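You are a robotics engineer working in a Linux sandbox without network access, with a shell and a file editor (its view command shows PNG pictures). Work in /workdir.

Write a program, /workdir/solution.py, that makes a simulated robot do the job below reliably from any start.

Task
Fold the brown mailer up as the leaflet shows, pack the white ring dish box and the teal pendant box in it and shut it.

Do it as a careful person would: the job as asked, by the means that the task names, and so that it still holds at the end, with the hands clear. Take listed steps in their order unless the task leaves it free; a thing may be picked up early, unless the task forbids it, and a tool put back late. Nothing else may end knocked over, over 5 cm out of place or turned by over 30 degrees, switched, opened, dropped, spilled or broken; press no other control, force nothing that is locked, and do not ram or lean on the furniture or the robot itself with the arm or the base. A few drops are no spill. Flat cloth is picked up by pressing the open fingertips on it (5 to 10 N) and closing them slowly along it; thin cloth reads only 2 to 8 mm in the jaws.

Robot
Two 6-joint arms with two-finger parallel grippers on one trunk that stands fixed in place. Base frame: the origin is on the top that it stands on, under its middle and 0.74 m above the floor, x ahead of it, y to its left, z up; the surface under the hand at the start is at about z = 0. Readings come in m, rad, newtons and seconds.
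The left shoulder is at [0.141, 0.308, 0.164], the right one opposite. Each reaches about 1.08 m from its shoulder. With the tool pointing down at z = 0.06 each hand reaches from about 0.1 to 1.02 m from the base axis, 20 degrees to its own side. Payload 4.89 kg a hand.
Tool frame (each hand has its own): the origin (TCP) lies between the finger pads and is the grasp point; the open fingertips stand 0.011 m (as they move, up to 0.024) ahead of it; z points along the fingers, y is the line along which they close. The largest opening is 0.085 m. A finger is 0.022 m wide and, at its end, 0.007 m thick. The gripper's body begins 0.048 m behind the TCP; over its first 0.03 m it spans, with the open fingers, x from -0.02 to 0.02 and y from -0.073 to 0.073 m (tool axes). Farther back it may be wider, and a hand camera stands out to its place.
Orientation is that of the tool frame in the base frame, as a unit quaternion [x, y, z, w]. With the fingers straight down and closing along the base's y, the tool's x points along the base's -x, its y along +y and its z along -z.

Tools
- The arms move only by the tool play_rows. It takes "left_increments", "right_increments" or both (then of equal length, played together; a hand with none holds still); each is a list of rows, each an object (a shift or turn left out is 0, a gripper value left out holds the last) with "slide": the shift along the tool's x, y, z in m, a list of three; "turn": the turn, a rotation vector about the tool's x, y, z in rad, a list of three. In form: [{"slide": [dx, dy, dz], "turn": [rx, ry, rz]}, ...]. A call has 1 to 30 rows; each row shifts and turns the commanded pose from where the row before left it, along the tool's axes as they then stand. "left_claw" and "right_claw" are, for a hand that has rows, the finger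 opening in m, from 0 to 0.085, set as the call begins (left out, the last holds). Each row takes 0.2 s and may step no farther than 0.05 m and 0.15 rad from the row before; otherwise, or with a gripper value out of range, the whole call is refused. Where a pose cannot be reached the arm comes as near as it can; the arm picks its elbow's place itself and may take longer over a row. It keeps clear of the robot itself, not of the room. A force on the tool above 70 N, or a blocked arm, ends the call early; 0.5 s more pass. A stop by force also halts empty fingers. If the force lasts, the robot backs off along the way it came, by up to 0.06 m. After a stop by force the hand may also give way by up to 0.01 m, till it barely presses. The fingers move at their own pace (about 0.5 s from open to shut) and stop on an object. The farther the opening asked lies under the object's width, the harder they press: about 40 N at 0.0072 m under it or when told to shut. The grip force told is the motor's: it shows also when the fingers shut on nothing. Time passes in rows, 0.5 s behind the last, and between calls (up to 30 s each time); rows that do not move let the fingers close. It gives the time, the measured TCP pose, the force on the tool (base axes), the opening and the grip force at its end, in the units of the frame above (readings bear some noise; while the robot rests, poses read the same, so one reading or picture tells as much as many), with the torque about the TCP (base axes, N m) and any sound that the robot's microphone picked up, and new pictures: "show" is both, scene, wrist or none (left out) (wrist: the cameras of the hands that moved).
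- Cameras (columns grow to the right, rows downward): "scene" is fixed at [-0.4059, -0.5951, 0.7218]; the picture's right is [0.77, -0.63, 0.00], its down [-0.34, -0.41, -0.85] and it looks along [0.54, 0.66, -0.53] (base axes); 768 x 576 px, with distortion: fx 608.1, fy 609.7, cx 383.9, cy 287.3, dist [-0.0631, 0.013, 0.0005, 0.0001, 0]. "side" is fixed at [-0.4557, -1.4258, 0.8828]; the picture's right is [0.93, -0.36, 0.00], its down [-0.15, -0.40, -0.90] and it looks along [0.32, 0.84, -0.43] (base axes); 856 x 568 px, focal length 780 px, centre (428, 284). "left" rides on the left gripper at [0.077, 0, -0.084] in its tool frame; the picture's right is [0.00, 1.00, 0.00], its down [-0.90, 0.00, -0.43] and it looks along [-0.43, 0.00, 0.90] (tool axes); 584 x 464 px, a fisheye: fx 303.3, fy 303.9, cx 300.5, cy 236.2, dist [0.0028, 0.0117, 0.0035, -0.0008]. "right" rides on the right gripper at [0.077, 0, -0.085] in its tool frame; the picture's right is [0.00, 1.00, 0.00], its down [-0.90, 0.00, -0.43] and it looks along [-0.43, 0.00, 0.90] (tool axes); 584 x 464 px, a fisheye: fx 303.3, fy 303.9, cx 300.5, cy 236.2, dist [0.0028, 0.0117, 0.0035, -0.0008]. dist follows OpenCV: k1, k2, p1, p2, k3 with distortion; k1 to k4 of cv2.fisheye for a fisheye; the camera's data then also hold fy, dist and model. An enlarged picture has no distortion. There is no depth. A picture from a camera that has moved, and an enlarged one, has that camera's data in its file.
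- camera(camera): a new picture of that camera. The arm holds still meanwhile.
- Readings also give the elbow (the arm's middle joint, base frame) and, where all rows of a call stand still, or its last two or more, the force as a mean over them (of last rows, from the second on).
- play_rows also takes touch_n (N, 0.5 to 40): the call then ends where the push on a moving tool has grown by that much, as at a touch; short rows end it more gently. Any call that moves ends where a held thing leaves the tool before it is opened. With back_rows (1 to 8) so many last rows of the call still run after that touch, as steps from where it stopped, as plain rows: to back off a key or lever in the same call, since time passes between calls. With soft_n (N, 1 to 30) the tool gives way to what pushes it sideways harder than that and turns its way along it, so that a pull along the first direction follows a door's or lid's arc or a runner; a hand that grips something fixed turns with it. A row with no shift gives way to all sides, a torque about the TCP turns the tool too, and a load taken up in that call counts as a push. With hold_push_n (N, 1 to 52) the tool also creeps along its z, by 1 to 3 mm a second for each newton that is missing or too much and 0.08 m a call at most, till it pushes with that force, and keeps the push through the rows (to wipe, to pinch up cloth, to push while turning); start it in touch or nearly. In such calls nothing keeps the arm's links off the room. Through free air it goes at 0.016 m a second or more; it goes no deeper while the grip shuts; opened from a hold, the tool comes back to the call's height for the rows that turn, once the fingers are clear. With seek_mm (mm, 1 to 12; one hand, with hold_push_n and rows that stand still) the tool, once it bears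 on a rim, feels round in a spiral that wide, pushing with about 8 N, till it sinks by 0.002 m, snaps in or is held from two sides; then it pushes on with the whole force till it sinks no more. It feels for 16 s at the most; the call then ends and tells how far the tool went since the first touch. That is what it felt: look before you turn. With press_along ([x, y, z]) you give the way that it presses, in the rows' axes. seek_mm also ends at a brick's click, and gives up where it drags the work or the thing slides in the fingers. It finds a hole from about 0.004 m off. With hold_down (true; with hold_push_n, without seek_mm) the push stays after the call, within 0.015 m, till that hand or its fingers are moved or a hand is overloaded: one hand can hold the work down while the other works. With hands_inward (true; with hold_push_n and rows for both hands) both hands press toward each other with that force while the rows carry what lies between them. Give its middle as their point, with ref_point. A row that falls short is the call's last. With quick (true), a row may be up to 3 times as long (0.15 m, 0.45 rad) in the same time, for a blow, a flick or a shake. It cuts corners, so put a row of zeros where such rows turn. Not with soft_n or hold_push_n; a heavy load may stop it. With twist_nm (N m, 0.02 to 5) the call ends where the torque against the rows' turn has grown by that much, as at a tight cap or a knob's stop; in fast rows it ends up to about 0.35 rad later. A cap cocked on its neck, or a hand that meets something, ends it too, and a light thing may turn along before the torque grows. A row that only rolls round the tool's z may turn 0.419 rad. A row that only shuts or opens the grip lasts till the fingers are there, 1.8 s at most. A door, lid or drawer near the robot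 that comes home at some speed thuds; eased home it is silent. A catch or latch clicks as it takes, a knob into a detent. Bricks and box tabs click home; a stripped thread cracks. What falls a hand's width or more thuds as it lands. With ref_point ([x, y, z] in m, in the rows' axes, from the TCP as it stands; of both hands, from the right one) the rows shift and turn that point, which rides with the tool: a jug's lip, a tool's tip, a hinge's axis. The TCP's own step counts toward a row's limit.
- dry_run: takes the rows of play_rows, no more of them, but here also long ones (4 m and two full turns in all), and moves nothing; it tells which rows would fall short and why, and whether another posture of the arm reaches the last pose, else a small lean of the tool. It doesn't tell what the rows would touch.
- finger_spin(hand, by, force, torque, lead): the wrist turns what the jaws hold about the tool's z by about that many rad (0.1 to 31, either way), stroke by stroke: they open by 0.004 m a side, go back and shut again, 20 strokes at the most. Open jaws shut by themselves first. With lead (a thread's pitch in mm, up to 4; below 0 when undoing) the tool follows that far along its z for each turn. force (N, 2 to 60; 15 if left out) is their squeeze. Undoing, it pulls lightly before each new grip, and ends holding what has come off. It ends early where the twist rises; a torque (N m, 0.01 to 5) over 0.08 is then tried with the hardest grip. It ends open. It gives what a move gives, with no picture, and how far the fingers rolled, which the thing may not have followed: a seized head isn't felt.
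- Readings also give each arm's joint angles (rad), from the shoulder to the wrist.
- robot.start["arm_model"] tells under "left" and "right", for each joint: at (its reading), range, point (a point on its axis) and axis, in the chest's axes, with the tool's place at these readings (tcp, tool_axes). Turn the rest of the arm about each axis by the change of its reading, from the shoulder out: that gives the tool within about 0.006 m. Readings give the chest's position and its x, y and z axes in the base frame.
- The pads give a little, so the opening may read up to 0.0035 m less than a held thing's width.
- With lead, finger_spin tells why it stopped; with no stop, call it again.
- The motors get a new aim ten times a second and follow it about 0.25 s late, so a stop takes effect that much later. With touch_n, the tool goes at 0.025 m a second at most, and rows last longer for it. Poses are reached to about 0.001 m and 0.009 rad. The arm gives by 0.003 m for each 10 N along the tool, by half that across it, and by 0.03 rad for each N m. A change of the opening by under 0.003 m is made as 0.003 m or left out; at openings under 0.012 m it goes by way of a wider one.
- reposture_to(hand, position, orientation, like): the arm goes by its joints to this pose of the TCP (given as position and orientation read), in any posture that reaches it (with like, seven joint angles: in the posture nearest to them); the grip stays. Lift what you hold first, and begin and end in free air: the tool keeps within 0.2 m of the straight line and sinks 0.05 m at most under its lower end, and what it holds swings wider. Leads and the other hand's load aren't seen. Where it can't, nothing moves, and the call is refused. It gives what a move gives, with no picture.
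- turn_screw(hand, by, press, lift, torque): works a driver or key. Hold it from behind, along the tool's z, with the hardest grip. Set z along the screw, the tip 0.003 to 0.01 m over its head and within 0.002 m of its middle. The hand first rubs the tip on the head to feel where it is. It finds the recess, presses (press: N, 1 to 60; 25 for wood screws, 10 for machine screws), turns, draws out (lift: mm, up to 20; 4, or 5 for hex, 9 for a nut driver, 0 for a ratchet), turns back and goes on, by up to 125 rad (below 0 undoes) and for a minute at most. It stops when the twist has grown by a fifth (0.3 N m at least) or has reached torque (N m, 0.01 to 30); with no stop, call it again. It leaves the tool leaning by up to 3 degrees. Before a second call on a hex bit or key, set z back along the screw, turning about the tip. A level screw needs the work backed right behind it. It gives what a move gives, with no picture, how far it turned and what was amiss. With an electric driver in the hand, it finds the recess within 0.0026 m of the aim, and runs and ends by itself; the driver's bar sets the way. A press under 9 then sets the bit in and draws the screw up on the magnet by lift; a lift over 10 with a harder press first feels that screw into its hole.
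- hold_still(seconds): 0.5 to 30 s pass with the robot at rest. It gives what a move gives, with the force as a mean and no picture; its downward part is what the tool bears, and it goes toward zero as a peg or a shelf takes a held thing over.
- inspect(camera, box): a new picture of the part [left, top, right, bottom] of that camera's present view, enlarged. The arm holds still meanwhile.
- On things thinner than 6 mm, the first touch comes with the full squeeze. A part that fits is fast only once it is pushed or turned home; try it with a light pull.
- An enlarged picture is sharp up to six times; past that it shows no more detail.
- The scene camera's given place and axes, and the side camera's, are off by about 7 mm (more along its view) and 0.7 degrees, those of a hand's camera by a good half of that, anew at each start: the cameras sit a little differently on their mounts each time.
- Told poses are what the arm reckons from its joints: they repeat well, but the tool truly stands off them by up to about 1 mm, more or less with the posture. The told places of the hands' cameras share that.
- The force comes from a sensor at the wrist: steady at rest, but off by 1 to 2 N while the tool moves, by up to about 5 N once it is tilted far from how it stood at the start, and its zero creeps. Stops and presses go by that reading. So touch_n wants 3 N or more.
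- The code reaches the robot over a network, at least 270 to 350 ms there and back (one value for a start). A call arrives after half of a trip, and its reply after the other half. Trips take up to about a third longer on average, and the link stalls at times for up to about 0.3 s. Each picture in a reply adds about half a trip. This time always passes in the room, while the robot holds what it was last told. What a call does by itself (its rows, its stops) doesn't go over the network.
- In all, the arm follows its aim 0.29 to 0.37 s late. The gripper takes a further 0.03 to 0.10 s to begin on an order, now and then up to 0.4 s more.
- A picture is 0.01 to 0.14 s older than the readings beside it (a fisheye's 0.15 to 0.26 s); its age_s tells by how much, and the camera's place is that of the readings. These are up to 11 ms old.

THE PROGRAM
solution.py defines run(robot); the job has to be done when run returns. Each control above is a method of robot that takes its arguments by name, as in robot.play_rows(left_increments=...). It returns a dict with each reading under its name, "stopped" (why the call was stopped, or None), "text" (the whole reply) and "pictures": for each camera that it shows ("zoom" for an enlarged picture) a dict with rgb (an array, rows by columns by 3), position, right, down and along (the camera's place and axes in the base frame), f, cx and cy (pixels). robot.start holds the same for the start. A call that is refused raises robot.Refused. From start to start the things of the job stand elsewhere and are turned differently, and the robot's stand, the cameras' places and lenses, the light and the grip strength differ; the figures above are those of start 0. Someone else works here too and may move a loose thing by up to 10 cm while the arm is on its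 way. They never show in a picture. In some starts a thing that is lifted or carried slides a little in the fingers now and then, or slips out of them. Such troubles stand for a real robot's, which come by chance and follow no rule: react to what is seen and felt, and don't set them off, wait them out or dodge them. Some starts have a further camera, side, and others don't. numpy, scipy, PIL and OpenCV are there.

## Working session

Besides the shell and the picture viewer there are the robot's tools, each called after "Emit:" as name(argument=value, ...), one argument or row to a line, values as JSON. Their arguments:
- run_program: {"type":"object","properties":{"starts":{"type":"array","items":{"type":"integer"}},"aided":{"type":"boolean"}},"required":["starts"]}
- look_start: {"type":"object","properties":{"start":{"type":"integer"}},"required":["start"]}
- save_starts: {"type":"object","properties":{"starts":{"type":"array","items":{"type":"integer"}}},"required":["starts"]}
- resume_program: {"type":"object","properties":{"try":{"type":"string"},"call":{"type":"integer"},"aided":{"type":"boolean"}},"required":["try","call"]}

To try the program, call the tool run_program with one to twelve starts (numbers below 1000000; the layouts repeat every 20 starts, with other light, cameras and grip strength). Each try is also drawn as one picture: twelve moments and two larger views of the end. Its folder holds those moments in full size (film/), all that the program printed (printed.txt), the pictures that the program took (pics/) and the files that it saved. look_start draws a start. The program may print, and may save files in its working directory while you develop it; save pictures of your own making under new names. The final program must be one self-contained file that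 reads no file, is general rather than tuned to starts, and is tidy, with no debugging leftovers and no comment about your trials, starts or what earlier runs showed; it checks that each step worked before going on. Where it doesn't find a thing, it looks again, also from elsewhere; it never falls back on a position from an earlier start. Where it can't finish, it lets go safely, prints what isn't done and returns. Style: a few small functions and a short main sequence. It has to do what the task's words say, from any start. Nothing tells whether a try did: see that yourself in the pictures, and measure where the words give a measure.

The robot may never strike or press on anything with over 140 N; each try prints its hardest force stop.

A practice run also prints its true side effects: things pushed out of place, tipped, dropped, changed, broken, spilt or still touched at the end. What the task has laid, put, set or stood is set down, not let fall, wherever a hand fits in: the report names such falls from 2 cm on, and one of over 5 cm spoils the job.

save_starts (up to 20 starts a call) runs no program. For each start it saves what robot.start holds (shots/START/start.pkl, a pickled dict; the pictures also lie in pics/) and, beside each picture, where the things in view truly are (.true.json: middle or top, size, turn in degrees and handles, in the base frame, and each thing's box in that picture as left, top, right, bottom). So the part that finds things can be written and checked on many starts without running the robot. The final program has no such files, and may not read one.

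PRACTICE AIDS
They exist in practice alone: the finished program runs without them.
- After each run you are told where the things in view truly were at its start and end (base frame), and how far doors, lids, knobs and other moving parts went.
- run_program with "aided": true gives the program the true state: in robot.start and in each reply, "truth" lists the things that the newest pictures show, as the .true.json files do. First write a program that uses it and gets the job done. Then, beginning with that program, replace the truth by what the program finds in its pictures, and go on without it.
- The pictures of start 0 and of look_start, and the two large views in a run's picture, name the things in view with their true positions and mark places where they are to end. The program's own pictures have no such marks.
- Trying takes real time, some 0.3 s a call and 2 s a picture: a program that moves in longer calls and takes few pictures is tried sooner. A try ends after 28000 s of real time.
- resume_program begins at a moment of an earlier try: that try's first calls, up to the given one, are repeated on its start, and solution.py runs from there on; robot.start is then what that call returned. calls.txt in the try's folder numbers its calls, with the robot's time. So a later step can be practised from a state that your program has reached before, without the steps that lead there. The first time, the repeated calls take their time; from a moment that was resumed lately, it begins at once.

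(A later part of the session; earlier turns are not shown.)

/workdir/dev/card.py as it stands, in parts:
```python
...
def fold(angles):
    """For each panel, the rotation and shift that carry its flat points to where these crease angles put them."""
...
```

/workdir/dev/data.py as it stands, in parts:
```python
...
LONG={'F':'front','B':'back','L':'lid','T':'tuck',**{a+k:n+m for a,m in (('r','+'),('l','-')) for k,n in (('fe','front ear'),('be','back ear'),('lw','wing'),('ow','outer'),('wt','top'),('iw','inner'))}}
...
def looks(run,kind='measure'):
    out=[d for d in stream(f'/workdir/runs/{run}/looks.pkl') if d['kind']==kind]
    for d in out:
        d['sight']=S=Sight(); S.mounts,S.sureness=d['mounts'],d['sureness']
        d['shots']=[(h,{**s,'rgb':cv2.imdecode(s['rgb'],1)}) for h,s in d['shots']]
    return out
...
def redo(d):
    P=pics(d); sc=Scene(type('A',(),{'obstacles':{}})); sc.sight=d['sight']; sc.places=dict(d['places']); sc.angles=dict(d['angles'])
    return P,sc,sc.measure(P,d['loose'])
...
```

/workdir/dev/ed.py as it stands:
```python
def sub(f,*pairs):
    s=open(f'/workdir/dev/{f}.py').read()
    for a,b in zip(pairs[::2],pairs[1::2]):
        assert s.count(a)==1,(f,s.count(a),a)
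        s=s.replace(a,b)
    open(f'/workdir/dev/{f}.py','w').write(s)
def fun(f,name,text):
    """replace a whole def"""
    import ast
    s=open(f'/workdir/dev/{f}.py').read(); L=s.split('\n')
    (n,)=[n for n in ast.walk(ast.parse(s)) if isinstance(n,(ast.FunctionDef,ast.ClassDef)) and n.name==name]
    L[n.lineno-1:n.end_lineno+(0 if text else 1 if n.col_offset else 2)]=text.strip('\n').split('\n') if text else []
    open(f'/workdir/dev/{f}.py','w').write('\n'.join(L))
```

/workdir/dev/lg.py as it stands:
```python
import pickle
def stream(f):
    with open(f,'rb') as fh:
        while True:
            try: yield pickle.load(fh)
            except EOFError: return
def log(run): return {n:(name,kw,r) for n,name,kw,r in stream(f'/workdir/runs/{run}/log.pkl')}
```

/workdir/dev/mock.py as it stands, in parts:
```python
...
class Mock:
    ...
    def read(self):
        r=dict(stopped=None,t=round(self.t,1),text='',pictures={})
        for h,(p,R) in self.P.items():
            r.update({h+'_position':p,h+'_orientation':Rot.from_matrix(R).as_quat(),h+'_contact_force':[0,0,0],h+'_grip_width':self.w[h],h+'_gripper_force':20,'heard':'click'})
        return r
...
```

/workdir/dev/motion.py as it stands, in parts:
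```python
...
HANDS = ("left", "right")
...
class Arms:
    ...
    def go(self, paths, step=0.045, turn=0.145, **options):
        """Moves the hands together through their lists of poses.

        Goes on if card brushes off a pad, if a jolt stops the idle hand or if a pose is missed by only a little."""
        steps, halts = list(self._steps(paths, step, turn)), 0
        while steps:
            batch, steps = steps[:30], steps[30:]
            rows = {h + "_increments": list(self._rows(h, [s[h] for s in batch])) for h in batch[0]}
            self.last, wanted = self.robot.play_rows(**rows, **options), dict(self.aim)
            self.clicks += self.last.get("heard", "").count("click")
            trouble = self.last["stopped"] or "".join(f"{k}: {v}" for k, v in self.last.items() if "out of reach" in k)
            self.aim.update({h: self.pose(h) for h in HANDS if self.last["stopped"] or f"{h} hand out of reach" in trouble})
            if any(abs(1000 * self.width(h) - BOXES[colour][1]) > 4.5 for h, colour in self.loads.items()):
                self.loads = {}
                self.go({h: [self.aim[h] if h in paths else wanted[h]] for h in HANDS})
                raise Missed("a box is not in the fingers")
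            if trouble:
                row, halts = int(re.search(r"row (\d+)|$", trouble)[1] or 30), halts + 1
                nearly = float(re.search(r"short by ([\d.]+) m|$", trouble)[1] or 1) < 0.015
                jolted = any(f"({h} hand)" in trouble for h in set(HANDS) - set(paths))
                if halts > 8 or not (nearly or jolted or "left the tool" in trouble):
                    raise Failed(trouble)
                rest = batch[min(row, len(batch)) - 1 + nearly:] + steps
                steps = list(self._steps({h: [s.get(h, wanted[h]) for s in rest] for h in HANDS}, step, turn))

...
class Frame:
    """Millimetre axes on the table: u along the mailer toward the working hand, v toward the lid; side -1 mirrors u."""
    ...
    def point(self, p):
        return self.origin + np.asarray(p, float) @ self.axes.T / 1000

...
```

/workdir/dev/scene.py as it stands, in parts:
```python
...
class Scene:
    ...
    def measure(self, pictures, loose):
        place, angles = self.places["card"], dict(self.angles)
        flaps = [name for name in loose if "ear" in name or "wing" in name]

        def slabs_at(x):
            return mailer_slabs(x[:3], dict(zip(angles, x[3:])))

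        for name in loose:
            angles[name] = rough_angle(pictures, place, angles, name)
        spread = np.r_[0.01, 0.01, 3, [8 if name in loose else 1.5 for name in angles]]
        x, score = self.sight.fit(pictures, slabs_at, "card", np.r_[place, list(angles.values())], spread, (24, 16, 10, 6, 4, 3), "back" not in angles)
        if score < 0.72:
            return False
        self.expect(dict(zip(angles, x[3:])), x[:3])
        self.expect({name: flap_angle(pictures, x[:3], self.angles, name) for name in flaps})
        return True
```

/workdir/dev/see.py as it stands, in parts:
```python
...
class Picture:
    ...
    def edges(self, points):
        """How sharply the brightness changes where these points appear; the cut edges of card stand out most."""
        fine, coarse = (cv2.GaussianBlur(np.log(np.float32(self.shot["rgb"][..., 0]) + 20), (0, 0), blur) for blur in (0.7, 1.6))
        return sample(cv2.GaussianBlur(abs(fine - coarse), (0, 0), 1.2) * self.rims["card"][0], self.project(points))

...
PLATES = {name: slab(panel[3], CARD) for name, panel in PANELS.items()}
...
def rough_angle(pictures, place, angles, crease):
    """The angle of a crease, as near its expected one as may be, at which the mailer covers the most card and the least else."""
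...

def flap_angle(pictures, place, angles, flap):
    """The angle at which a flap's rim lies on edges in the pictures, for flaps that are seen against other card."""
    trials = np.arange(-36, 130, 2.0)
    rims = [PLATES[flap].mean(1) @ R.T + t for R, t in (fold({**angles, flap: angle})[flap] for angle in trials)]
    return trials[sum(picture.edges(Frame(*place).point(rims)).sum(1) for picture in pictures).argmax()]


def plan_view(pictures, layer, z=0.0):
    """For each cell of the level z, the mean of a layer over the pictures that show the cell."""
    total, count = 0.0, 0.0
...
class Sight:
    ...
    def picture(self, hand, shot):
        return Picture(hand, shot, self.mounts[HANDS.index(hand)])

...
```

```bash
cd /workdir/dev && python - <<'EOF'
from ed import *
sub('motion','''                jolted = any(f"({h} hand)" in trouble for h in set(HANDS) - set(paths))''',
'''                jolted = any(f"({h} hand)" in trouble for h in set(HANDS) - set(paths)) or "force" in trouble and step <= 0.005''',
'''Goes on if card brushes off a pad, if a jolt stops the idle hand or if a pose is missed by only a little.''',
'''Goes on if card brushes off a pad, if a jolt stops a hand that is idle or creeping, or if a pose is missed by only a little.''')
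fun('see','flap_angle','''
def flap_angle(pictures, place, angles, flap):
    """The angle, near the expected one if in doubt, at which a flap's rim lies on edges; for flaps that are seen against card."""
    trials = np.arange(-36, 130, 2.0)
    rims = Frame(*place).point([PLATES[flap].mean(1) @ R.T + t for R, t in (fold({**angles, flap: angle})[flap] for angle in trials)])
    off_hinge = np.linalg.norm(rims[0] - rims[-1], axis=1) > 0.012
    merit = sum(np.sqrt(picture.edges(rims[:, off_hinge])).sum(1) for picture in pictures)
    return trials[np.argmax(merit * (1 - abs(trials - angles[flap]) / 600))]
''')
sub('scene','''        flaps = [name for name in loose if "ear" in name or "wing" in name]
''','''        flaps = {name: angles[name] for name in loose if "ear" in name or "wing" in name}
''','''        for name in loose:
            angles[name] = rough_angle(pictures, place, angles, name)
''','''        for name in (name for name in loose if name not in flaps):
            angles[name] = rough_angle(pictures, place, angles, name)
''','flap_angle(pictures, x[:3], self.angles, name)','flap_angle(pictures, x[:3], {**self.angles, **flaps}, name)')
EOF
cat > q9.py <<'EOF'
from data import *
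INV={v:k for k,v in LONG.items()}
runs=sorted(os.path.basename(r) for p in sys.argv[2:] for r in glob.glob(f'/workdir/runs/{p}_*'))[int(sys.argv[1])::2]
E=[]
for run in runs:
    if not os.path.exists(f'/workdir/runs/{run}/looks.pkl'): continue
    for d in looks(run):
        flaps=[n for n in d['loose'] if 'ear' in n or 'wing' in n]
        if not flaps: continue
        P,sc,ok=redo(d)
        if not ok: print(run,d['n'],'not ok'); continue
        for f in flaps:
            if INV[f] in d['T']:
                e=sc.angles[f]-d['T'][INV[f]]; E.append(e)
                if abs(e)>7 or abs(d['T'][INV[f]]-d['angles'][f])>20: print(run,d['n'],f,'exp',d['angles'][f],'got',sc.angles[f],'true',d['T'][INV[f]])
print(len(E),np.std(E))
EOF
export OMP_NUM_THREADS=1; python q9.py 0 '04[0-9]' 050 & python q9.py 1 '04[0-9]' 050; wait
```

```text
044_start35 228 not ok
044_start35 234 front ear+ exp 90 got 100.0 true -65.3
044_start35 240 front ear+ exp 90 got 90.0 true -65.3
044_start35 246 front ear+ exp 90 got 102.0 true -65.3
046_start62 112 front ear- exp -5 got 4.0 true -9.5
046_start62 212 wing- exp 100 got 104.0 true 96.6
049_start93 228 wing+ exp 100 got 110.0 true 98.2
049_start93 234 wing+ exp 100 got 112.0 true 103.0
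049_start93 240 wing+ exp 100 got 112.0 true 103.5
050_start100 224 wing- exp 100 got 106.0 true 98.3
050_start118 150 back ear- exp 90 got 60.0 true 57.7
169 21.441714112752134
046_start66 217 wing- exp 100 got 108.0 true 96.7
049_start99 247 wing- exp 100 got 104.0 true 93.6
184 1.4471045336087252
```

```bash
cd /workdir/dev && sed -i 's/trials = np.arange(-36, 130, 2.0)/trials = np.arange(-70, 130, 2.0)/' see.py; export OMP_NUM_THREADS=1; python q9.py 0 '04[0-9]' 050 & python q9.py 1 '04[0-9]' 050; wait; cd ..; for r in runs/050_*; do echo $r; grep -E "False|match card 0\.[0-7]|match (white|teal) 0\.[0-8]|FAILED|out of reach" $r/notes.txt | cut -c1-200; grep -oE "^#[0-9]+ [a-z_]+:" $r/notes.txt | cut -d' ' -f2 | uniq | tr -d '\n' | sed 's/:/ /g' | cut -c1-900; grep -c "LOOK raise_side" $r/notes.txt; done
```

```text
044_start35 228 not ok
044_start35 234 front ear+ exp 90 got 100.0 true -65.3
044_start35 240 front ear+ exp 90 got 90.0 true -65.3
044_start35 246 front ear+ exp 90 got 102.0 true -65.3
046_start62 112 front ear- exp -5 got 4.0 true -9.5
046_start62 212 wing- exp 100 got 104.0 true 96.6
049_start93 228 wing+ exp 100 got 110.0 true 98.2
049_start93 234 wing+ exp 100 got 112.0 true 103.0
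049_start93 240 wing+ exp 100 got 112.0 true 103.5
050_start100 224 wing- exp 100 got 106.0 true 98.3
050_start118 150 back ear- exp 90 got 60.0 true 57.7
169 21.441714112752134
046_start66 217 wing- exp 100 got 108.0 true 96.7
049_start99 247 wing- exp 100 got 104.0 true 93.6
184 1.4471045336087252
runs/050_start100
FAILED Failed('a wing does not stay in') ['fold_wings:1252']
survey search pick_up park_box pick_up park_box clear_boxes pinch_flap lift_edge pinch_flap drag drag_blank pinch_flap lift_edge pinch_flap raise_lid drag raise_lid fold_back_wall fold_front_wall fold_sides fold_side fold_ear square_wall raise_side roll_side seat_tabs lock_side fold_sides tow fold_side fold_ear raise_side roll_side seat_tabs lock_side fold_sides tow fold_wings fold_wing hold_top release fold_wings fold_wing let_go 
2
runs/050_start102
survey search pick_up park_box clear_boxes pinch_flap lift_edge pinch_flap drag drag_blank pinch_flap lift_edge pinch_flap raise_lid drag raise_lid fold_back_wall fold_front_wall fold_sides fold_side fold_ear square_wall raise_side roll_side seat_tabs lock_side fold_sides tow fold_side fold_ear raise_side roll_side seat_tabs lock_side fold_sides tow fold_wings fold_wing hold_top release fold_wings fold_wing hold_top release pack_box pick_up pack_box hold_top pack_box pick_up pack_box tuck_lid let_go 
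2
runs/050_start104
   match white 0.89
FAILED Failed('stopped in row 1 (right hand): the force on the tool passed its limit at 70 N (the readings are from after the stop); the commanded pose is now the measured one') ['fold_sides:1202', 'f
survey search pick_up park_box pick_up park_box clear_boxes pinch_flap lift_edge pinch_flap drag drag_blank pinch_flap lift_edge pinch_flap drag drag_blank pinch_flap raise_lid drag raise_lid fold_back_wall fold_front_wall fold_sides fold_side fold_ear square_wall raise_side roll_side seat_tabs lock_side fold_sides tow fold_side fold_ear raise_side roll_side seat_tabs let_go 
3
runs/050_start107
survey search pick_up park_box pick_up park_box clear_boxes pinch_flap lift_edge pinch_flap drag drag_blank pinch_flap lift_edge pinch_flap raise_lid drag raise_lid fold_back_wall fold_front_wall fold_sides fold_side fold_ear square_wall raise_side roll_side seat_tabs lock_side fold_sides tow fold_side fold_ear raise_side roll_side seat_tabs lock_side fold_sides tow fold_wings fold_wing hold_top release fold_wings fold_wing hold_top release pack_box pick_up pack_box hold_top pack_box pick_up pack_box tuck_lid let_go 
2
runs/050_start109
   match teal 0.87
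   match teal 0.77
survey search pick_up park_box pick_up park_box clear_boxes pinch_flap lift_edge pinch_flap drag drag_blank pinch_flap lift_edge pinch_flap drag drag_blank pinch_flap raise_lid drag raise_lid fold_back_wall fold_front_wall fold_sides fold_side fold_ear square_wall raise_side roll_side seat_tabs lock_side fold_sides tow fold_side fold_ear raise_side roll_side seat_tabs lock_side fold_sides tow fold_wings fold_wing hold_top release fold_wings fold_wing hold_top release pack_box pick_up pack_box hold_top pack_box pick_up pack_box tuck_lid let_go 
3
runs/050_start110
   match teal 0.29
survey search pick_up park_box pick_up park_box clear_boxes pinch_flap lift_edge pinch_flap drag drag_blank pinch_flap lift_edge pinch_flap raise_lid drag raise_lid fold_back_wall fold_front_wall fold_sides fold_side fold_ear square_wall raise_side roll_side seat_tabs lock_side fold_sides tow fold_side fold_ear raise_side roll_side seat_tabs lock_side fold_sides tow fold_wings fold_wing hold_top release fold_wings fold_wing hold_top release pack_box pick_up pack_box hold_top pack_box pick_up pack_box tuck_lid let_go 
3
runs/050_start112
   match teal 0.82
survey search pick_up park_box pick_up park_box clear_boxes pinch_flap lift_edge pinch_flap drag drag_blank pinch_flap lift_edge pinch_flap raise_lid drag raise_lid fold_back_wall fold_front_wall fold_sides fold_side fold_ear square_wall raise_side roll_side seat_tabs lock_side fold_sides tow fold_side fold_ear raise_side roll_side seat_tabs lock_side fold_sides tow fold_wings fold_wing hold_top release fold_wings fold_wing hold_top release pack_box pick_up pack_box hold_top pack_box pick_up pack_box tuck_lid let_go 
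3
runs/050_start116
   match teal 0.85
survey search pick_up park_box pick_up park_box clear_boxes pinch_flap lift_edge pinch_flap drag drag_blank pinch_flap lift_edge pinch_flap raise_lid drag raise_lid fold_back_wall fold_front_wall fold_sides fold_side fold_ear square_wall raise_side roll_side seat_tabs lock_side fold_sides tow fold_side fold_ear raise_side roll_side seat_tabs lock_side fold_sides tow fold_wings fold_wing hold_top release fold_wings fold_wing hold_top release pack_box pick_up pack_box hold_top pack_box pick_up pack_box tuck_lid let_go 
3
runs/050_start118
survey search pick_up park_box pick_up park_box clear_boxes pinch_flap lift_edge pinch_flap drag drag_blank pinch_flap lift_edge pinch_flap drag drag_blank pinch_flap raise_lid drag raise_lid fold_back_wall fold_front_wall fold_sides fold_side fold_ear square_wall raise_side roll_side seat_tabs lock_side fold_sides tow fold_side fold_ear raise_side roll_side seat_tabs lock_side fold_sides tow fold_wings fold_wing hold_top release fold_wings fold_wing hold_top release pack_box pick_up pack_box hold_top pack_box pick_up pack_box tuck_lid let_go 
3
runs/050_start119
   match teal 0.87
survey search pick_up park_box pick_up park_box clear_boxes pinch_flap lift_edge pinch_flap drag drag_blank pinch_flap lift_edge pinch_flap drag drag_blank pinch_flap raise_lid drag raise_lid fold_back_wall fold_front_wall fold_sides fold_side fold_ear square_wall raise_side roll_side seat_tabs lock_side fold_sides tow fold_side fold_ear raise_side roll_side seat_tabs lock_side fold_sides tow fold_wings fold_wing hold_top release fold_wings fold_wing hold_top release pack_box pick_up pack_box hold_top pack_box pick_up pack_box tuck_lid let_go 
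3
```

```bash
cd /workdir; for s in 109 110 112 116 107; do echo $s; grep -E "raise_side:11(18|20)|LOOK (raise_side|fold_ear|square)" runs/050_start$s/notes.txt | tail -8 | cut -c1-150; done; grep -B4 -A6 "match teal 0.29" runs/050_start110/notes.txt | cut -c1-200;  grep -B4 -A3 "match teal 0.77" runs/050_start109/notes.txt | cut -c1-200
```

```text
109
   LOOK fold_ear:1093 True [ 1.2 -0.9  0. ] B:89/88 rbe:94/94
   LOOK fold_ear:1093 True [ 1.  -1.1  0. ] F:88/88 rfe:90/89
#207 raise_side:1118 t=556.7 l[1,0,11]w9.6 R[0,-7,6]w51.6 M=(0.216,0.117,0.002,-90.0,0)
#208 raise_side:1120 t=563.8 l[-2,1,13]w9.6 R[0,-1,2]w50.4 
   LOOK raise_side:1122 True [ 0.9 -0.8 -0.1]
#213 raise_side:1118 t=573.3 l[1,0,12]w9.6 R[-2,-6,8]w51.2 
#214 raise_side:1120 t=580.3 l[2,-1,7]w9.6 R[0,-1,2]w50.4 riw=9.7 rwt=23.1
   LOOK raise_side:1122 True [ 0.8 -0.8 -0.1]
110
   LOOK fold_ear:1093 True [-0.   0.9 -0.3] B:88/88 lbe:90/90
   LOOK fold_ear:1093 True [ 0.2  0.4 -0.2] F:89/88 lfe:92/91
#192 raise_side:1118 t=520.4 L[-1,5,4]w52.0 r[-1,0,14]w9.6 
#193 raise_side:1120 t=527.4 L[0,0,-1]w50.4 r[-2,-3,16]w9.6 M=(0.217,-0.118,0.002,-90.0,0)
   LOOK raise_side:1122 True [ 0.3  0.6 -0.2]
#198 raise_side:1118 t=536.5 L[-1,4,3]w51.6 r[0,-2,14]w9.6 M=(0.218,-0.118,0.002,-90.0,0)
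#199 raise_side:1120 t=543.5 L[-1,1,0]w50.8 r[0,-2,13]w9.6 liw=9.2 lwt=25.7
   LOOK raise_side:1122 True [-0.8  0.6 -0.2]
112
   LOOK fold_ear:1093 True [-0.1  0.7  0.1] B:86/88 rbe:92/92
   LOOK fold_ear:1093 True [-0.  -0.2 -0.1] F:88/88 rfe:92/90
#193 raise_side:1118 t=515.5 l[1,-1,8]w9.6 R[0,-9,8]w51.5 
#194 raise_side:1120 t=522.5 l[-1,1,10]w9.6 R[1,-1,0]w50.2 M=(0.217,0.118,0.002,-90.0,0)
   LOOK raise_side:1122 True [-0.1 -0.3 -0.2]
#199 raise_side:1118 t=531.4 l[1,0,8]w9.6 R[1,-7,3]w51.2 
#200 raise_side:1120 t=538.3 l[0,1,11]w9.6 R[1,-3,1]w50.2 riw=9.3 rwt=22.2
   LOOK raise_side:1122 True [-0.6  1.3 -0.1]
116
   LOOK fold_ear:1093 True [1.5 0.3 0.5] B:88/88 rbe:92/92
   LOOK fold_ear:1093 True [1.4 0.1 0.5] F:89/88 rfe:90/89
#189 raise_side:1118 t=507.7 l[2,-1,10]w9.5 R[0,-7,5]w50.8 M=(0.213,0.117,0.002,-90.0,0)
#190 raise_side:1120 t=514.7 l[0,0,13]w9.5 R[0,1,0]w50.0 
   LOOK raise_side:1122 True [ 1.2 -0.8  0.4]
#195 raise_side:1118 t=523.9 l[3,-1,10]w9.5 R[0,-3,6]w51.2 
#196 raise_side:1120 t=530.9 l[3,-1,6]w9.5 R[0,0,1]w50.3 riw=9.0 rwt=24.5
   LOOK raise_side:1122 True [1.3 0.4 0.4]
107
#148 raise_side:1118 t=426.2 l[-3,2,38]w0.0 R[1,-9,4]w52.8 
#149 raise_side:1120 t=433.1 l[-3,2,38]w0.0 R[2,-2,0]w50.4 riw=9.8 rwt=33.5
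   LOOK raise_side:1122 True [-0.4  0.4 -0.4] lbe:0/-7
   LOOK fold_ear:1093 True [-0.4  0.8 -0.2] B:88/88 lbe:92/91
   LOOK fold_ear:1093 True [-0.9  1.1 -0.1] F:89/88 lfe:94/92
#188 raise_side:1118 t=522.9 L[0,7,4]w51.6 r[0,0,11]w9.6 
#189 raise_side:1120 t=530.1 L[1,2,2]w50.0 r[-1,-2,13]w9.6 M=(0.217,-0.118,0.002,-90.0,0) liw=12.6 lwt=32.9
   LOOK raise_side:1122 True [-0.8  0.9 -0.1]
   LOOK pack_box:1266 True [-0.5  0.6 -0.1]
#265 pick_up:775 t=689.5 L[0,0,0]w72.0 r[-1,-4,32]w86.0 
   FIND pick_up:776 teal True [-0.141  0.223 -0.174] (-0.14, 0.224, 0.009, 0.0, 0)
#267 pick_up:781 t=692.9 L[0,2,13]w74.8 r[-1,-3,32]w86.0 M=(0.222,0.002,0.002,-91.0,0) teal=(-0.12,0.241,0.009,0.0,0)
   match teal 0.29
#269 pick_up:786 t=695.4 L[-1,0,-1]w72.4 r[-1,-4,32]w86.0 
#270 pick_up:775 t=696.8 L[-1,0,0]w72.4 r[-1,-4,32]w86.0 
   FIND pick_up:776 teal True [-0.121  0.239 -0.122] (-0.12, 0.241, 0.009, 0.0, 0)
#272 pick_up:775 t=704.4 L[-1,0,0]w72.4 r[-1,-4,32]w86.0 
   FIND pick_up:776 teal True [-0.121  0.241 -0.071] (-0.12, 0.241, 0.009, 0.0, 0)
#274 pick_up:781 t=707.7 L[0,0,0]w72.4 r[-1,-3,32]w86.0 
#278 hold_top:1240 t=721.1 L[-8,2,34]w85.5 R[-1,0,1]w0.0 
#279 pack_box:1266 t=722.4 l[-8,2,33]w85.5 R[-1,0,2]w0.0 
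   LOOK pack_box:1266 True [ 0.4 -0.2 -0.4]
#281 pick_up:775 t=726.7 l[-7,2,33]w85.5 R[-1,0,2]w72.4 M=(0.223,-0.002,0.002,-89.0,0)
   match teal 0.77
   FIND pick_up:776 teal True [ 0.376 -0.329  0.137] (0.375, -0.33, 0.009, 0.0, 0)
#283 pick_up:781 t=730.5 l[-6,2,34]w85.5 R[0,0,3]w72.4 
   match teal 0.9
```

```bash
cd /workdir; cat > dev/tri.sh <<'EOF'
#!/bin/bash
# attempts per step
for r in /workdir/runs/$1_*; do n=$r/notes.txt; echo "$(basename $r) $(for k in pinch_flap drag_blank fold_back_wall fold_front_wall fold_ear square_wall raise_side lock_side fold_wing: tuck_lid start_over; do echo -n "$k=$(grep -c "LOOK $k" $n) "; done) holds=$(grep -c HOLDS $n) false=$(grep -c False $n) stops=$(grep -c 'force on' $n) reach=$(grep -c 'out of reach' $n) $(grep FAILED $n | cut -c1-80)"; done
EOF
chmod +x dev/tri.sh; for r in 046 049 050; do dev/tri.sh $r; done | sed 's/fold_//g'
```

```text
046_start61 pinch_flap=3 drag_blank=2 back_wall=1 front_wall=1 ear=4 square_wall=2 raise_side=3 lock_side=0 wing:=0 tuck_lid=0 start_over=0  holds=0 false=0 stops=0 reach=0 FAILED Failed('a side wall does not lock') ['sides:1181', 'side:1157']
046_start62 pinch_flap=2 drag_blank=1 back_wall=1 front_wall=1 ear=4 square_wall=2 raise_side=3 lock_side=0 wing:=2 tuck_lid=1 start_over=0  holds=2 false=0 stops=0 reach=0 
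046_start63 pinch_flap=2 drag_blank=1 back_wall=1 front_wall=1 ear=4 square_wall=2 raise_side=2 lock_side=0 wing:=2 tuck_lid=1 start_over=0  holds=2 false=0 stops=0 reach=0 
046_start64 pinch_flap=3 drag_blank=2 back_wall=1 front_wall=1 ear=4 square_wall=2 raise_side=4 lock_side=0 wing:=2 tuck_lid=1 start_over=0  holds=2 false=0 stops=0 reach=0 
046_start66 pinch_flap=2 drag_blank=1 back_wall=1 front_wall=1 ear=4 square_wall=2 raise_side=2 lock_side=0 wing:=2 tuck_lid=0 start_over=0  holds=1 false=4 stops=0 reach=0 FAILED Failed('the mailer or a box is nowhere to be seen') ['pack_boxes:1274', '
046_start67 pinch_flap=2 drag_blank=1 back_wall=1 front_wall=1 ear=4 square_wall=2 raise_side=3 lock_side=0 wing:=2 tuck_lid=1 start_over=0  holds=2 false=0 stops=0 reach=0 
046_start68 pinch_flap=2 drag_blank=1 back_wall=1 front_wall=1 ear=4 square_wall=2 raise_side=3 lock_side=0 wing:=2 tuck_lid=1 start_over=0  holds=2 false=0 stops=0 reach=0 
046_start69 pinch_flap=3 drag_blank=2 back_wall=1 front_wall=1 ear=4 square_wall=2 raise_side=2 lock_side=0 wing:=0 tuck_lid=0 start_over=0  holds=0 false=2 stops=0 reach=0 FAILED Failed('the mailer does not look as it should') ['sides:1181', 'fold
046_start71 pinch_flap=2 drag_blank=1 back_wall=1 front_wall=1 ear=4 square_wall=2 raise_side=2 lock_side=0 wing:=2 tuck_lid=1 start_over=0  holds=2 false=0 stops=0 reach=0 
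046_start72 pinch_flap=2 drag_blank=1 back_wall=1 front_wall=1 ear=4 square_wall=2 raise_side=3 lock_side=0 wing:=0 tuck_lid=0 start_over=0  holds=0 false=2 stops=0 reach=0 FAILED Failed('the mailer does not look as it should') ['sides:1181', 'fold
046_start73 pinch_flap=2 drag_blank=1 back_wall=1 front_wall=1 ear=4 square_wall=2 raise_side=2 lock_side=0 wing:=2 tuck_lid=1 start_over=0  holds=2 false=0 stops=0 reach=0 
046_start74 pinch_flap=3 drag_blank=2 back_wall=1 front_wall=1 ear=4 square_wall=2 raise_side=2 lock_side=0 wing:=2 tuck_lid=1 start_over=0  holds=2 false=0 stops=0 reach=0 
049_start80 pinch_flap=2 drag_blank=1 back_wall=0 front_wall=0 ear=0 square_wall=0 raise_side=0 lock_side=0 wing:=0 tuck_lid=0 start_over=0  holds=0 false=0 stops=0 reach=4 FAILED Failed('left hand out of reach, approached as far as the arm can: row 1 (
049_start81 pinch_flap=3 drag_blank=2 back_wall=1 front_wall=1 ear=4 square_wall=2 raise_side=2 lock_side=2 wing:=2 tuck_lid=1 start_over=0  holds=2 false=0 stops=0 reach=0 
049_start85 pinch_flap=3 drag_blank=2 back_wall=1 front_wall=1 ear=4 square_wall=2 raise_side=3 lock_side=2 wing:=2 tuck_lid=1 start_over=0  holds=2 false=0 stops=1 reach=0 
049_start86 pinch_flap=2 drag_blank=1 back_wall=1 front_wall=1 ear=4 square_wall=2 raise_side=3 lock_side=2 wing:=2 tuck_lid=1 start_over=0  holds=2 false=0 stops=0 reach=0 
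049_start88 pinch_flap=2 drag_blank=1 back_wall=1 front_wall=1 ear=4 square_wall=2 raise_side=3 lock_side=2 wing:=2 tuck_lid=1 start_over=0  holds=2 false=0 stops=0 reach=0 
049_start90 pinch_flap=2 drag_blank=1 back_wall=1 front_wall=1 ear=4 square_wall=2 raise_side=3 lock_side=2 wing:=2 tuck_lid=1 start_over=0  holds=2 false=0 stops=0 reach=0 
049_start93 pinch_flap=2 drag_blank=1 back_wall=1 front_wall=1 ear=4 square_wall=2 raise_side=2 lock_side=2 wing:=4 tuck_lid=1 start_over=0  holds=2 false=0 stops=0 reach=0 
049_start96 pinch_flap=2 drag_blank=1 back_wall=1 front_wall=1 ear=4 square_wall=2 raise_side=2 lock_side=2 wing:=2 tuck_lid=1 start_over=0  holds=2 false=0 stops=0 reach=0 
049_start98 pinch_flap=3 drag_blank=2 back_wall=1 front_wall=1 ear=4 square_wall=2 raise_side=3 lock_side=2 wing:=2 tuck_lid=1 start_over=0  holds=2 false=0 stops=0 reach=0 
049_start99 pinch_flap=3 drag_blank=2 back_wall=1 front_wall=1 ear=4 square_wall=2 raise_side=3 lock_side=2 wing:=2 tuck_lid=1 start_over=0  holds=2 false=0 stops=0 reach=0 
050_start100 pinch_flap=2 drag_blank=1 back_wall=1 front_wall=1 ear=4 square_wall=2 raise_side=2 lock_side=2 wing:=6 tuck_lid=0 start_over=0  holds=0 false=0 stops=0 reach=0 FAILED Failed('a wing does not stay in') ['wings:1252']
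050_start102 pinch_flap=2 drag_blank=1 back_wall=1 front_wall=1 ear=4 square_wall=2 raise_side=2 lock_side=2 wing:=2 tuck_lid=1 start_over=0  holds=2 false=0 stops=0 reach=0 
050_start104 pinch_flap=3 drag_blank=2 back_wall=1 front_wall=1 ear=4 square_wall=2 raise_side=3 lock_side=1 wing:=0 tuck_lid=0 start_over=0  holds=0 false=0 stops=2 reach=0 FAILED Failed('stopped in row 1 (right hand): the force on the tool passed its l
050_start107 pinch_flap=2 drag_blank=1 back_wall=1 front_wall=1 ear=4 square_wall=2 raise_side=2 lock_side=2 wing:=2 tuck_lid=1 start_over=0  holds=2 false=0 stops=0 reach=0 
050_start109 pinch_flap=3 drag_blank=2 back_wall=1 front_wall=1 ear=4 square_wall=2 raise_side=3 lock_side=2 wing:=2 tuck_lid=1 start_over=0  holds=2 false=0 stops=0 reach=0 
050_start110 pinch_flap=2 drag_blank=1 back_wall=1 front_wall=1 ear=4 square_wall=2 raise_side=3 lock_side=2 wing:=2 tuck_lid=1 start_over=0  holds=2 false=0 stops=0 reach=0 
050_start112 pinch_flap=2 drag_blank=1 back_wall=1 front_wall=1 ear=4 square_wall=2 raise_side=3 lock_side=2 wing:=2 tuck_lid=1 start_over=0  holds=2 false=0 stops=2 reach=0 
050_start116 pinch_flap=2 drag_blank=1 back_wall=1 front_wall=1 ear=4 square_wall=2 raise_side=3 lock_side=2 wing:=2 tuck_lid=1 start_over=0  holds=2 false=0 stops=0 reach=0 
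050_start118 pinch_flap=3 drag_blank=2 back_wall=1 front_wall=1 ear=5 square_wall=2 raise_side=3 lock_side=2 wing:=2 tuck_lid=1 start_over=0  holds=2 false=0 stops=0 reach=0 
050_start119 pinch_flap=3 drag_blank=2 back_wall=1 front_wall=1 ear=4 square_wall=2 raise_side=3 lock_side=2 wing:=2 tuck_lid=1 start_over=0  holds=2 false=0 stops=0 reach=0 
```

```bash
cd /workdir; cat dev/card.py; ./mk -f; wc solution.py; python - <<'EOF'
import ast,re,collections
s=open('/workdir/solution.py').read(); t=ast.parse(s)
names=[n.name for n in ast.walk(t) if isinstance(n,(ast.FunctionDef,ast.ClassDef))]+[x.id for n in t.body if isinstance(n,ast.Assign) for x in ast.walk(n.targets[0]) if isinstance(x,ast.Name)]
print('unused',[n for n in names if len(re.findall(r'\b'+n+r'\b',s))<2])
top=[n.name for n in t.body if isinstance(n,(ast.FunctionDef,ast.ClassDef))]; print([k for k,v in collections.Counter(top).items() if v>1])
print('long lines',sum(len(l)>130 for l in s.split('\n')),max(map(len,s.split('\n'))))
print(sorted(((n.end_lineno-n.lineno+1,n.name) for n in ast.walk(t) if isinstance(n,ast.FunctionDef)),reverse=True)[:12])
EOF
./mk
```

```text
# The blank in mm. Each panel: its parent, the way from its crease outward, the crease's distance, its outline.
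CARD = 3.0
BASE_U, BASE_V, WALL, LID, TUCK = 88.3, 52.4, 62.0, 101.8, 55.8
LID_V, TUCK_V = BASE_V + WALL, BASE_V + WALL + LID
TOP_U, INNER_U, EDGE_U, EAR_U, WING_U = 150.4, 157.2, 216.4, 85.0, 77.0


def blank_panels():
    def whole(half):
        return half + [(-u, v) for u, v in half[::-1]]

    corner = [(46.3 + 25 * cos(a), 247 + 25 * sin(a)) for a in range(0, 91, 18)]
    notch = [(11 * cos(a), -114.2 + 11 * sin(a)) for a in (0, 36, 72)]
    panels = {
        "base": ("table", (0, 1), -BASE_V, whole([(BASE_U, -BASE_V), (BASE_U, BASE_V)])),
        "front": ("base", (0, -1), BASE_V, whole([(85, -BASE_V), (85, -114.2)] + notch)),
        "back": ("base", (0, 1), BASE_V, whole([(85, BASE_V), (85, LID_V)])),
        "lid": ("back", (0, 1), LID_V, whole([(77, LID_V), (77, TUCK_V)])),
        "tuck": ("lid", (0, 1), TUCK_V, whole([(71.3, TUCK_V)] + corner)),
    }
    ear = [(85, 55.5), (85, 112), (108, 110.7), (133, 96.5), (133, 59), (129.5, 55.5)]
    wing = [(77, 117.5), (85, 118.5), (94, 122), (103, 128), (112, 137), (120, 146.5), (129, 160.5), (129, 191), (77, 209.5)]
    inner = [(INNER_U, 50), (EDGE_U, 48), (EDGE_U, 38), (219.3, 37), (219.3, 19), (EDGE_U, 18)]
    for s, m in ((1, "+"), (-1, "-")):
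        for name, parent, crease, outline in (
            ("front ear", "front", EAR_U, [(u, -v) for u, v in ear]),
            ("back ear", "back", EAR_U, ear),
            ("wing", "lid", WING_U, wing),
            ("outer", "base", BASE_U, [(BASE_U, 54), (TOP_U, 54), (TOP_U, -54), (BASE_U, -54)]),
            ("top", "outer" + m, TOP_U, [(TOP_U, 50.3), (INNER_U, 50.3), (INNER_U, -50.3), (TOP_U, -50.3)]),
            ("inner", "top" + m, INNER_U, inner + [(u, -v) for u, v in inner[::-1]]),
        ):
            panels[name + m] = (parent, (s, 0), crease, [(s * u, v) for u, v in outline])
    return panels


PANELS = blank_panels()


def fold(angles):
    """For each panel, the rotation and shift that carry its flat points to where these crease angles put them."""
    placed = {"table": (np.eye(3), np.zeros(3))}
    for name, (parent, out, crease, _) in PANELS.items():
        turn = rot(*np.array([out[1], -out[0]]) * angles.get(name, 0.0))
        pivot = np.array([out[0] * crease, out[1] * crease, CARD / 2])
        R, t = placed[parent]
        placed[name] = (R @ turn, t + R @ (pivot - turn @ pivot))
    return placed


def spot(angles, panel, u, v):
    """Where these crease angles put a point of a panel's outer face."""
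    R, t = fold(angles)[panel]
    return R @ (u, v, 0) + t
 1355  8658 67304 solution.py
unused ['run']
[]
long lines 22 160
[(35, 'raise_lid'), (34, 'pack_box'), (32, 'fit'), (27, 'blank_panels'), (26, 'arm_shape'), (24, 'tuck_lid'), (24, 'go'), (21, 'route'), (21, 'pick_up'), (21, 'outline'), (21, 'fold_ear'), (20, 'pinch_flap')]
```

Emit:
run_program(
  starts=[120,124,101,103,105,108,111,113,114,115,117,106],
  aided=true,
)

```text
start 120: the program ran to its end; ended at 754 s after 298 calls; force stops 0; side effects: none; picture: runs/051_start120/film.png
truly, at the start (base frame, m): brown mailer middle [0.001, 0.211, 0.002], turned -82.0 degrees; white ring dish box middle [0.228, -0.122, 0.01], turned 6.0 degrees; brown mailer inside top [0.005, 0.211, 0.003], turned -82.0 degrees; teal pendant box middle [0.301, -0.309, 0.009], turned -127.0 degrees; mailer leaflet middle [0.381, 0.18, 0.133], turned -90.0 degrees
truly, at the end (base frame, m): brown mailer middle [0.219, -0.004, 0.002], turned -88.0 degrees; white ring dish box middle [0.217, -0.003, 0.013], turned -89.0 degrees; brown mailer inside top [0.223, -0.004, 0.003], turned -88.0 degrees; teal pendant box middle [0.218, -0.001, 0.032], turned 93.0 degrees; brown mailer left wall top middle [0.216, 0.082, 0.064], turned to 89.6 degrees (shut 90.0, open 0.0); brown mailer right wall top middle [0.222, -0.089, 0.063], turned to 91.8 degrees (shut 90.0, open 0.0); brown mailer lid middle [0.219, -0.004, 0.061], turned to 91.5 degrees (shut 90.0, open 0.0); brown mailer left lid wing middle [0.218, 0.069, 0.039], turned to 100.6 degrees (shut 90.0, open 0.0); brown mailer left inner wall middle [0.216, 0.078, 0.033], turned to 89.8 degrees (shut 90.0, open 0.0); brown mailer left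 outer wall middle [0.216, 0.085, 0.033], turned to 89.6 degrees (shut 90.0, open 0.0); brown mailer left back ear middle [0.245, 0.082, 0.031], turned to 89.5 degrees (shut 90.0, open 0.0); brown mailer right lid wing middle [0.223, -0.076, 0.039], turned to 101.1 degrees (shut 90.0, open 0.0); brown mailer right back ear middle [0.251, -0.088, 0.031], turned to 89.5 degrees (shut 90.0, open 0.0); brown mailer right outer wall middle [0.222, -0.092, 0.033], turned to 89.6 degrees (shut 90.0, open 0.0); brown mailer right inner wall middle [0.222, -0.085, 0.033], turned to 87.5 degrees (shut 90.0, open 0.0); brown mailer right front ear middle [0.192, -0.09, 0.031], turned to 89.5 degrees (shut 90.0, open 0.0)
truly, parts that move: brown mailer tuck flap turns from 90 (shut) to 0 (open) degrees: -0 at the start, -9.7 to 107.7 on the way, 88.1 at the end; brown mailer right lid wing turns from 90 (shut) to 0 (open) degrees: 0 at the start, 0 to 172 on the way, 101.1 at the end; brown mailer lid turns from 90 (shut) to 0 (open) degrees: -0 at the start, -8.6 to 91.5 on the way, 91.5 at the end; brown mailer right back ear turns from 90 (shut) to 0 (open) degrees: 0 at the start, -17.3 to 160.6 on the way, 89.5 at the end; brown mailer back wall turns from 90 (shut) to 0 (open) degrees: -0 at the start, -0.1 to 143.9 on the way, 91 at the end; brown mailer left lid wing turns from 90 (shut) to 0 (open) degrees: 0 at the start, 0 to 172 on the way, 100.6 at the end; brown mailer right outer wall turns from 90 (shut) to 0 (open) degrees: -0 at the start, -0.4 to 90.4 on the way, 89.6 at the end; brown mailer right wall top turns from 90 (shut) to 0 (open) degrees: 0 at the start, 0 to 99.3 on the way, 91.8 at the end

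start 124: the program ran to its end; ended at 778 s after 306 calls; force stops 1, the hardest at 70 N; side effects: none; picture: runs/051_start124/film.png
truly, at the start (base frame, m): brown mailer middle [0.044, 0.194, 0.002], turned -98.0 degrees; white ring dish box middle [0.184, -0.086, 0.01], turned -138.0 degrees; brown mailer inside top [0.048, 0.194, 0.003], turned -98.0 degrees; teal pendant box middle [0.152, -0.259, 0.009], turned 124.0 degrees; mailer leaflet middle [0.467, 0.12, 0.133], turned -79.0 degrees; brown mailer tuck flap middle [0.285, 0.161, 0.002], turned to -0.0 degrees (shut 90.0, open 0.0); brown mailer right lid wing middle [0.194, 0.073, 0.002], turned to 0.0 degrees (shut 90.0, open 0.0); brown mailer lid middle [0.208, 0.172, 0.002], turned to -0.0 degrees (shut 90.0, open 0.0); brown mailer left lid wing middle [0.221, 0.271, 0.002], turned to 0.0 degrees (shut 90.0, open 0.0)
truly, at the end (base frame, m): brown mailer middle [0.225, -0.004, 0.002], turned -88.0 degrees; white ring dish box middle [0.222, -0.005, 0.013], turned -88.0 degrees; brown mailer inside top [0.229, -0.004, 0.003], turned -88.0 degrees; teal pendant box middle [0.226, -0.004, 0.032], turned 3.0 degrees; brown mailer left wall top middle [0.222, 0.081, 0.064], turned to 89.5 degrees (shut 90.0, open 0.0); brown mailer right wall top middle [0.229, -0.089, 0.063], turned to 91.5 degrees (shut 90.0, open 0.0); brown mailer lid middle [0.226, -0.004, 0.061], turned to 91.5 degrees (shut 90.0, open 0.0); brown mailer left lid wing middle [0.224, 0.069, 0.039], turned to 100.3 degrees (shut 90.0, open 0.0); brown mailer left inner wall middle [0.222, 0.077, 0.033], turned to 89.9 degrees (shut 90.0, open 0.0); brown mailer left outer wall middle [0.221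, 0.084, 0.033], turned to 89.6 degrees (shut 90.0, open 0.0); brown mailer left front ear middle [0.192, 0.079, 0.031], turned to 89.5 degrees (shut 90.0, open 0.0); brown mailer left back ear middle [0.25, 0.082, 0.031], turned to 89.5 degrees (shut 90.0, open 0.0); brown mailer right lid wing middle [0.23, -0.077, 0.039], turned to 101.1 degrees (shut 90.0, open 0.0); brown mailer right back ear middle [0.258, -0.088, 0.031], turned to 89.5 degrees (shut 90.0, open 0.0); brown mailer right outer wall middle [0.229, -0.093, 0.033], turned to 89.6 degrees (shut 90.0, open 0.0); brown mailer right inner wall middle [0.229, -0.086, 0.033], turned to 87.9 degrees (shut 90.0, open 0.0)
truly, parts that move: brown mailer tuck flap turns from 90 (shut) to 0 (open) degrees: -0 at the start, -9.8 to 109.7 on the way, 88.1 at the end; brown mailer right lid wing turns from 90 (shut) to 0 (open) degrees: 0 at the start, 0 to 172 on the way, 101.1 at the end; brown mailer lid turns from 90 (shut) to 0 (open) degrees: -0 at the start, -9.2 to 91.5 on the way, 91.5 at the end; brown mailer left lid wing turns from 90 (shut) to 0 (open) degrees: 0 at the start, 0 to 172 on the way, 100.3 at the end; brown mailer back wall turns from 90 (shut) to 0 (open) degrees: -0 at the start, -0.1 to 142.7 on the way, 91 at the end; brown mailer right back ear turns from 90 (shut) to 0 (open) degrees: 0 at the start, -13.7 to 161.8 on the way, 89.5 at the end; brown mailer left back ear turns from 90 (shut) to 0 (open) degrees: 0 at the start, -13.7 to 153.7 on the way, 89.5 at the end; brown mailer right outer wall turns from 90 (shut) to 0 (open) degrees: -0 at the start, -0 to 90.4 on the way, 89.6 at the end

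start 101: the program ran to its end; ended at 791 s after 318 calls; force stops 0; side effects: none; picture: runs/051_start101/film.png
truly, at the start (base frame, m): brown mailer middle [0.107, 0.17, 0.002], turned -126.0 degrees; white ring dish box middle [0.221, -0.137, 0.01], turned -73.0 degrees; brown mailer inside top [0.111, 0.168, 0.003], turned -126.0 degrees; teal pendant box middle [0.042, -0.185, 0.009], turned 106.0 degrees; mailer leaflet middle [0.462, 0.022, 0.133], turned -95.0 degrees; brown mailer left inner wall middle [0.218, 0.322, 0.002], turned to 0.0 degrees (shut 90.0, open 0.0); brown mailer tuck flap middle [0.304, 0.027, 0.002], turned to -0.0 degrees (shut 90.0, open 0.0); brown mailer left wall top middle [0.198, 0.295, 0.002], turned to 0.0 degrees (shut 90.0, open 0.0); brown mailer left back ear middle [0.237, 0.209, 0.002], turned to 0.0 degrees (shut 90.0, open 0.0); brown mailer left lid wing middle [0.3, 0.153, 0.002], turned to 0.0 degrees (shut 90.0, open 0.0); brown mailer left outer wall middle [0.178, 0.267, 0.002], turned to -0.0 degrees (shut 90.0, open 0.0)
truly, at the end (base frame, m): brown mailer middle [0.223, -0.003, 0.002], turned -88.0 degrees; white ring dish box middle [0.22, -0.001, 0.013], turned -88.0 degrees; brown mailer inside top [0.227, -0.002, 0.003], turned -88.0 degrees; teal pendant box middle [0.223, 0.0, 0.032], turned 2.0 degrees; brown mailer left wall top middle [0.22, 0.083, 0.064], turned to 89.9 degrees (shut 90.0, open 0.0); brown mailer right wall top middle [0.226, -0.088, 0.063], turned to 92.4 degrees (shut 90.0, open 0.0); brown mailer lid middle [0.223, -0.003, 0.061], turned to 91.5 degrees (shut 90.0, open 0.0); brown mailer left lid wing middle [0.222, 0.07, 0.039], turned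 to 100.6 degrees (shut 90.0, open 0.0); brown mailer left outer wall middle [0.22, 0.086, 0.033], turned to 89.6 degrees (shut 90.0, open 0.0); brown mailer left inner wall middle [0.22, 0.079, 0.033], turned to 89.5 degrees (shut 90.0, open 0.0); brown mailer left back ear middle [0.249, 0.083, 0.031], turned to 89.5 degrees (shut 90.0, open 0.0); brown mailer right lid wing middle [0.227, -0.075, 0.039], turned to 100.8 degrees (shut 90.0, open 0.0); brown mailer right back ear middle [0.255, -0.087, 0.031], turned to 89.5 degrees (shut 90.0, open 0.0); brown mailer right outer wall middle [0.226, -0.091, 0.033], turned to 89.6 degrees (shut 90.0, open 0.0); brown mailer right inner wall middle [0.226, -0.084, 0.033], turned to 86.9 degrees (shut 90.0, open 0.0); brown mailer right front ear middle [0.196, -0.089, 0.031], turned to 89.5 degrees (shut 90.0, open 0.0)
truly, parts that move: brown mailer left inner wall turns from 90 (shut) to 0 (open) degrees: 0 at the start, 0 to 110.3 on the way, 89.5 at the end; brown mailer tuck flap turns from 90 (shut) to 0 (open) degrees: -0 at the start, -10 to 108.7 on the way, 88.1 at the end; brown mailer left wall top turns from 90 (shut) to 0 (open) degrees: 0 at the start, -0.4 to 93 on the way, 89.9 at the end; brown mailer left back ear turns from 90 (shut) to 0 (open) degrees: 0 at the start, -14.8 to 151.6 on the way, 89.5 at the end; brown mailer left lid wing turns from 90 (shut) to 0 (open) degrees: 0 at the start, 0 to 172 on the way, 100.6 at the end; brown mailer left outer wall turns from 90 (shut) to 0 (open) degrees: -0 at the start, -16 to 90.4 on the way, 89.6 at the end; brown mailer lid turns from 90 (shut) to 0 (open) degrees: -0 at the start, -8.9 to 91.5 on the way, 91.5 at the end; brown mailer back wall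 turns from 90 (shut) to 0 (open) degrees: -0 at the start, -0.1 to 143.2 on the way, 91 at the end

start 103: the program ran to its end; ended at 711 s after 292 calls; force stops 0; side effects: none; picture: runs/051_start103/film.png
truly, at the start (base frame, m): brown mailer middle [0.115, 0.229, 0.002], turned -62.0 degrees; white ring dish box middle [0.032, -0.194, 0.01], turned 59.0 degrees; brown mailer inside top [0.119, 0.23, 0.003], turned -62.0 degrees; teal pendant box middle [0.358, -0.012, 0.009], turned -120.0 degrees; mailer leaflet middle [0.495, 0.316, 0.133], turned -93.0 degrees; brown mailer tuck flap middle [0.33, 0.344, 0.002], turned to -0.0 degrees (shut 90.0, open 0.0); brown mailer left lid wing middle [0.214, 0.395, 0.002], turned to 0.0 degrees (shut 90.0, open 0.0); brown mailer lid middle [0.261, 0.307, 0.002], turned to -0.0 degrees (shut 90.0, open 0.0); brown mailer right lid wing middle [0.308, 0.219, 0.002], turned to 0.0 degrees (shut 90.0, open 0.0); brown mailer right inner wall middle [0.204, 0.063, 0.002], turned to 0.0 degrees (shut 90.0, open 0.0); brown mailer right back ear middle [0.239, 0.172, 0.002], turned to 0.0 degrees (shut 90.0, open 0.0); brown mailer left back ear middle [0.136, 0.363, 0.002], turned to 0.0 degrees (shut 90.0, open 0.0); brown mailer right wall top middle [0.188, 0.093, 0.002], turned to 0.0 degrees (shut 90.0, open 0.0); brown mailer back wall middle [0.189, 0.268, 0.002], turned to -0.0 degrees (shut 90.0, open 0.0); brown mailer right outer wall middle [0.172, 0.123, 0.002], turned to -0.0 degrees (shut 90.0, open 0.0)
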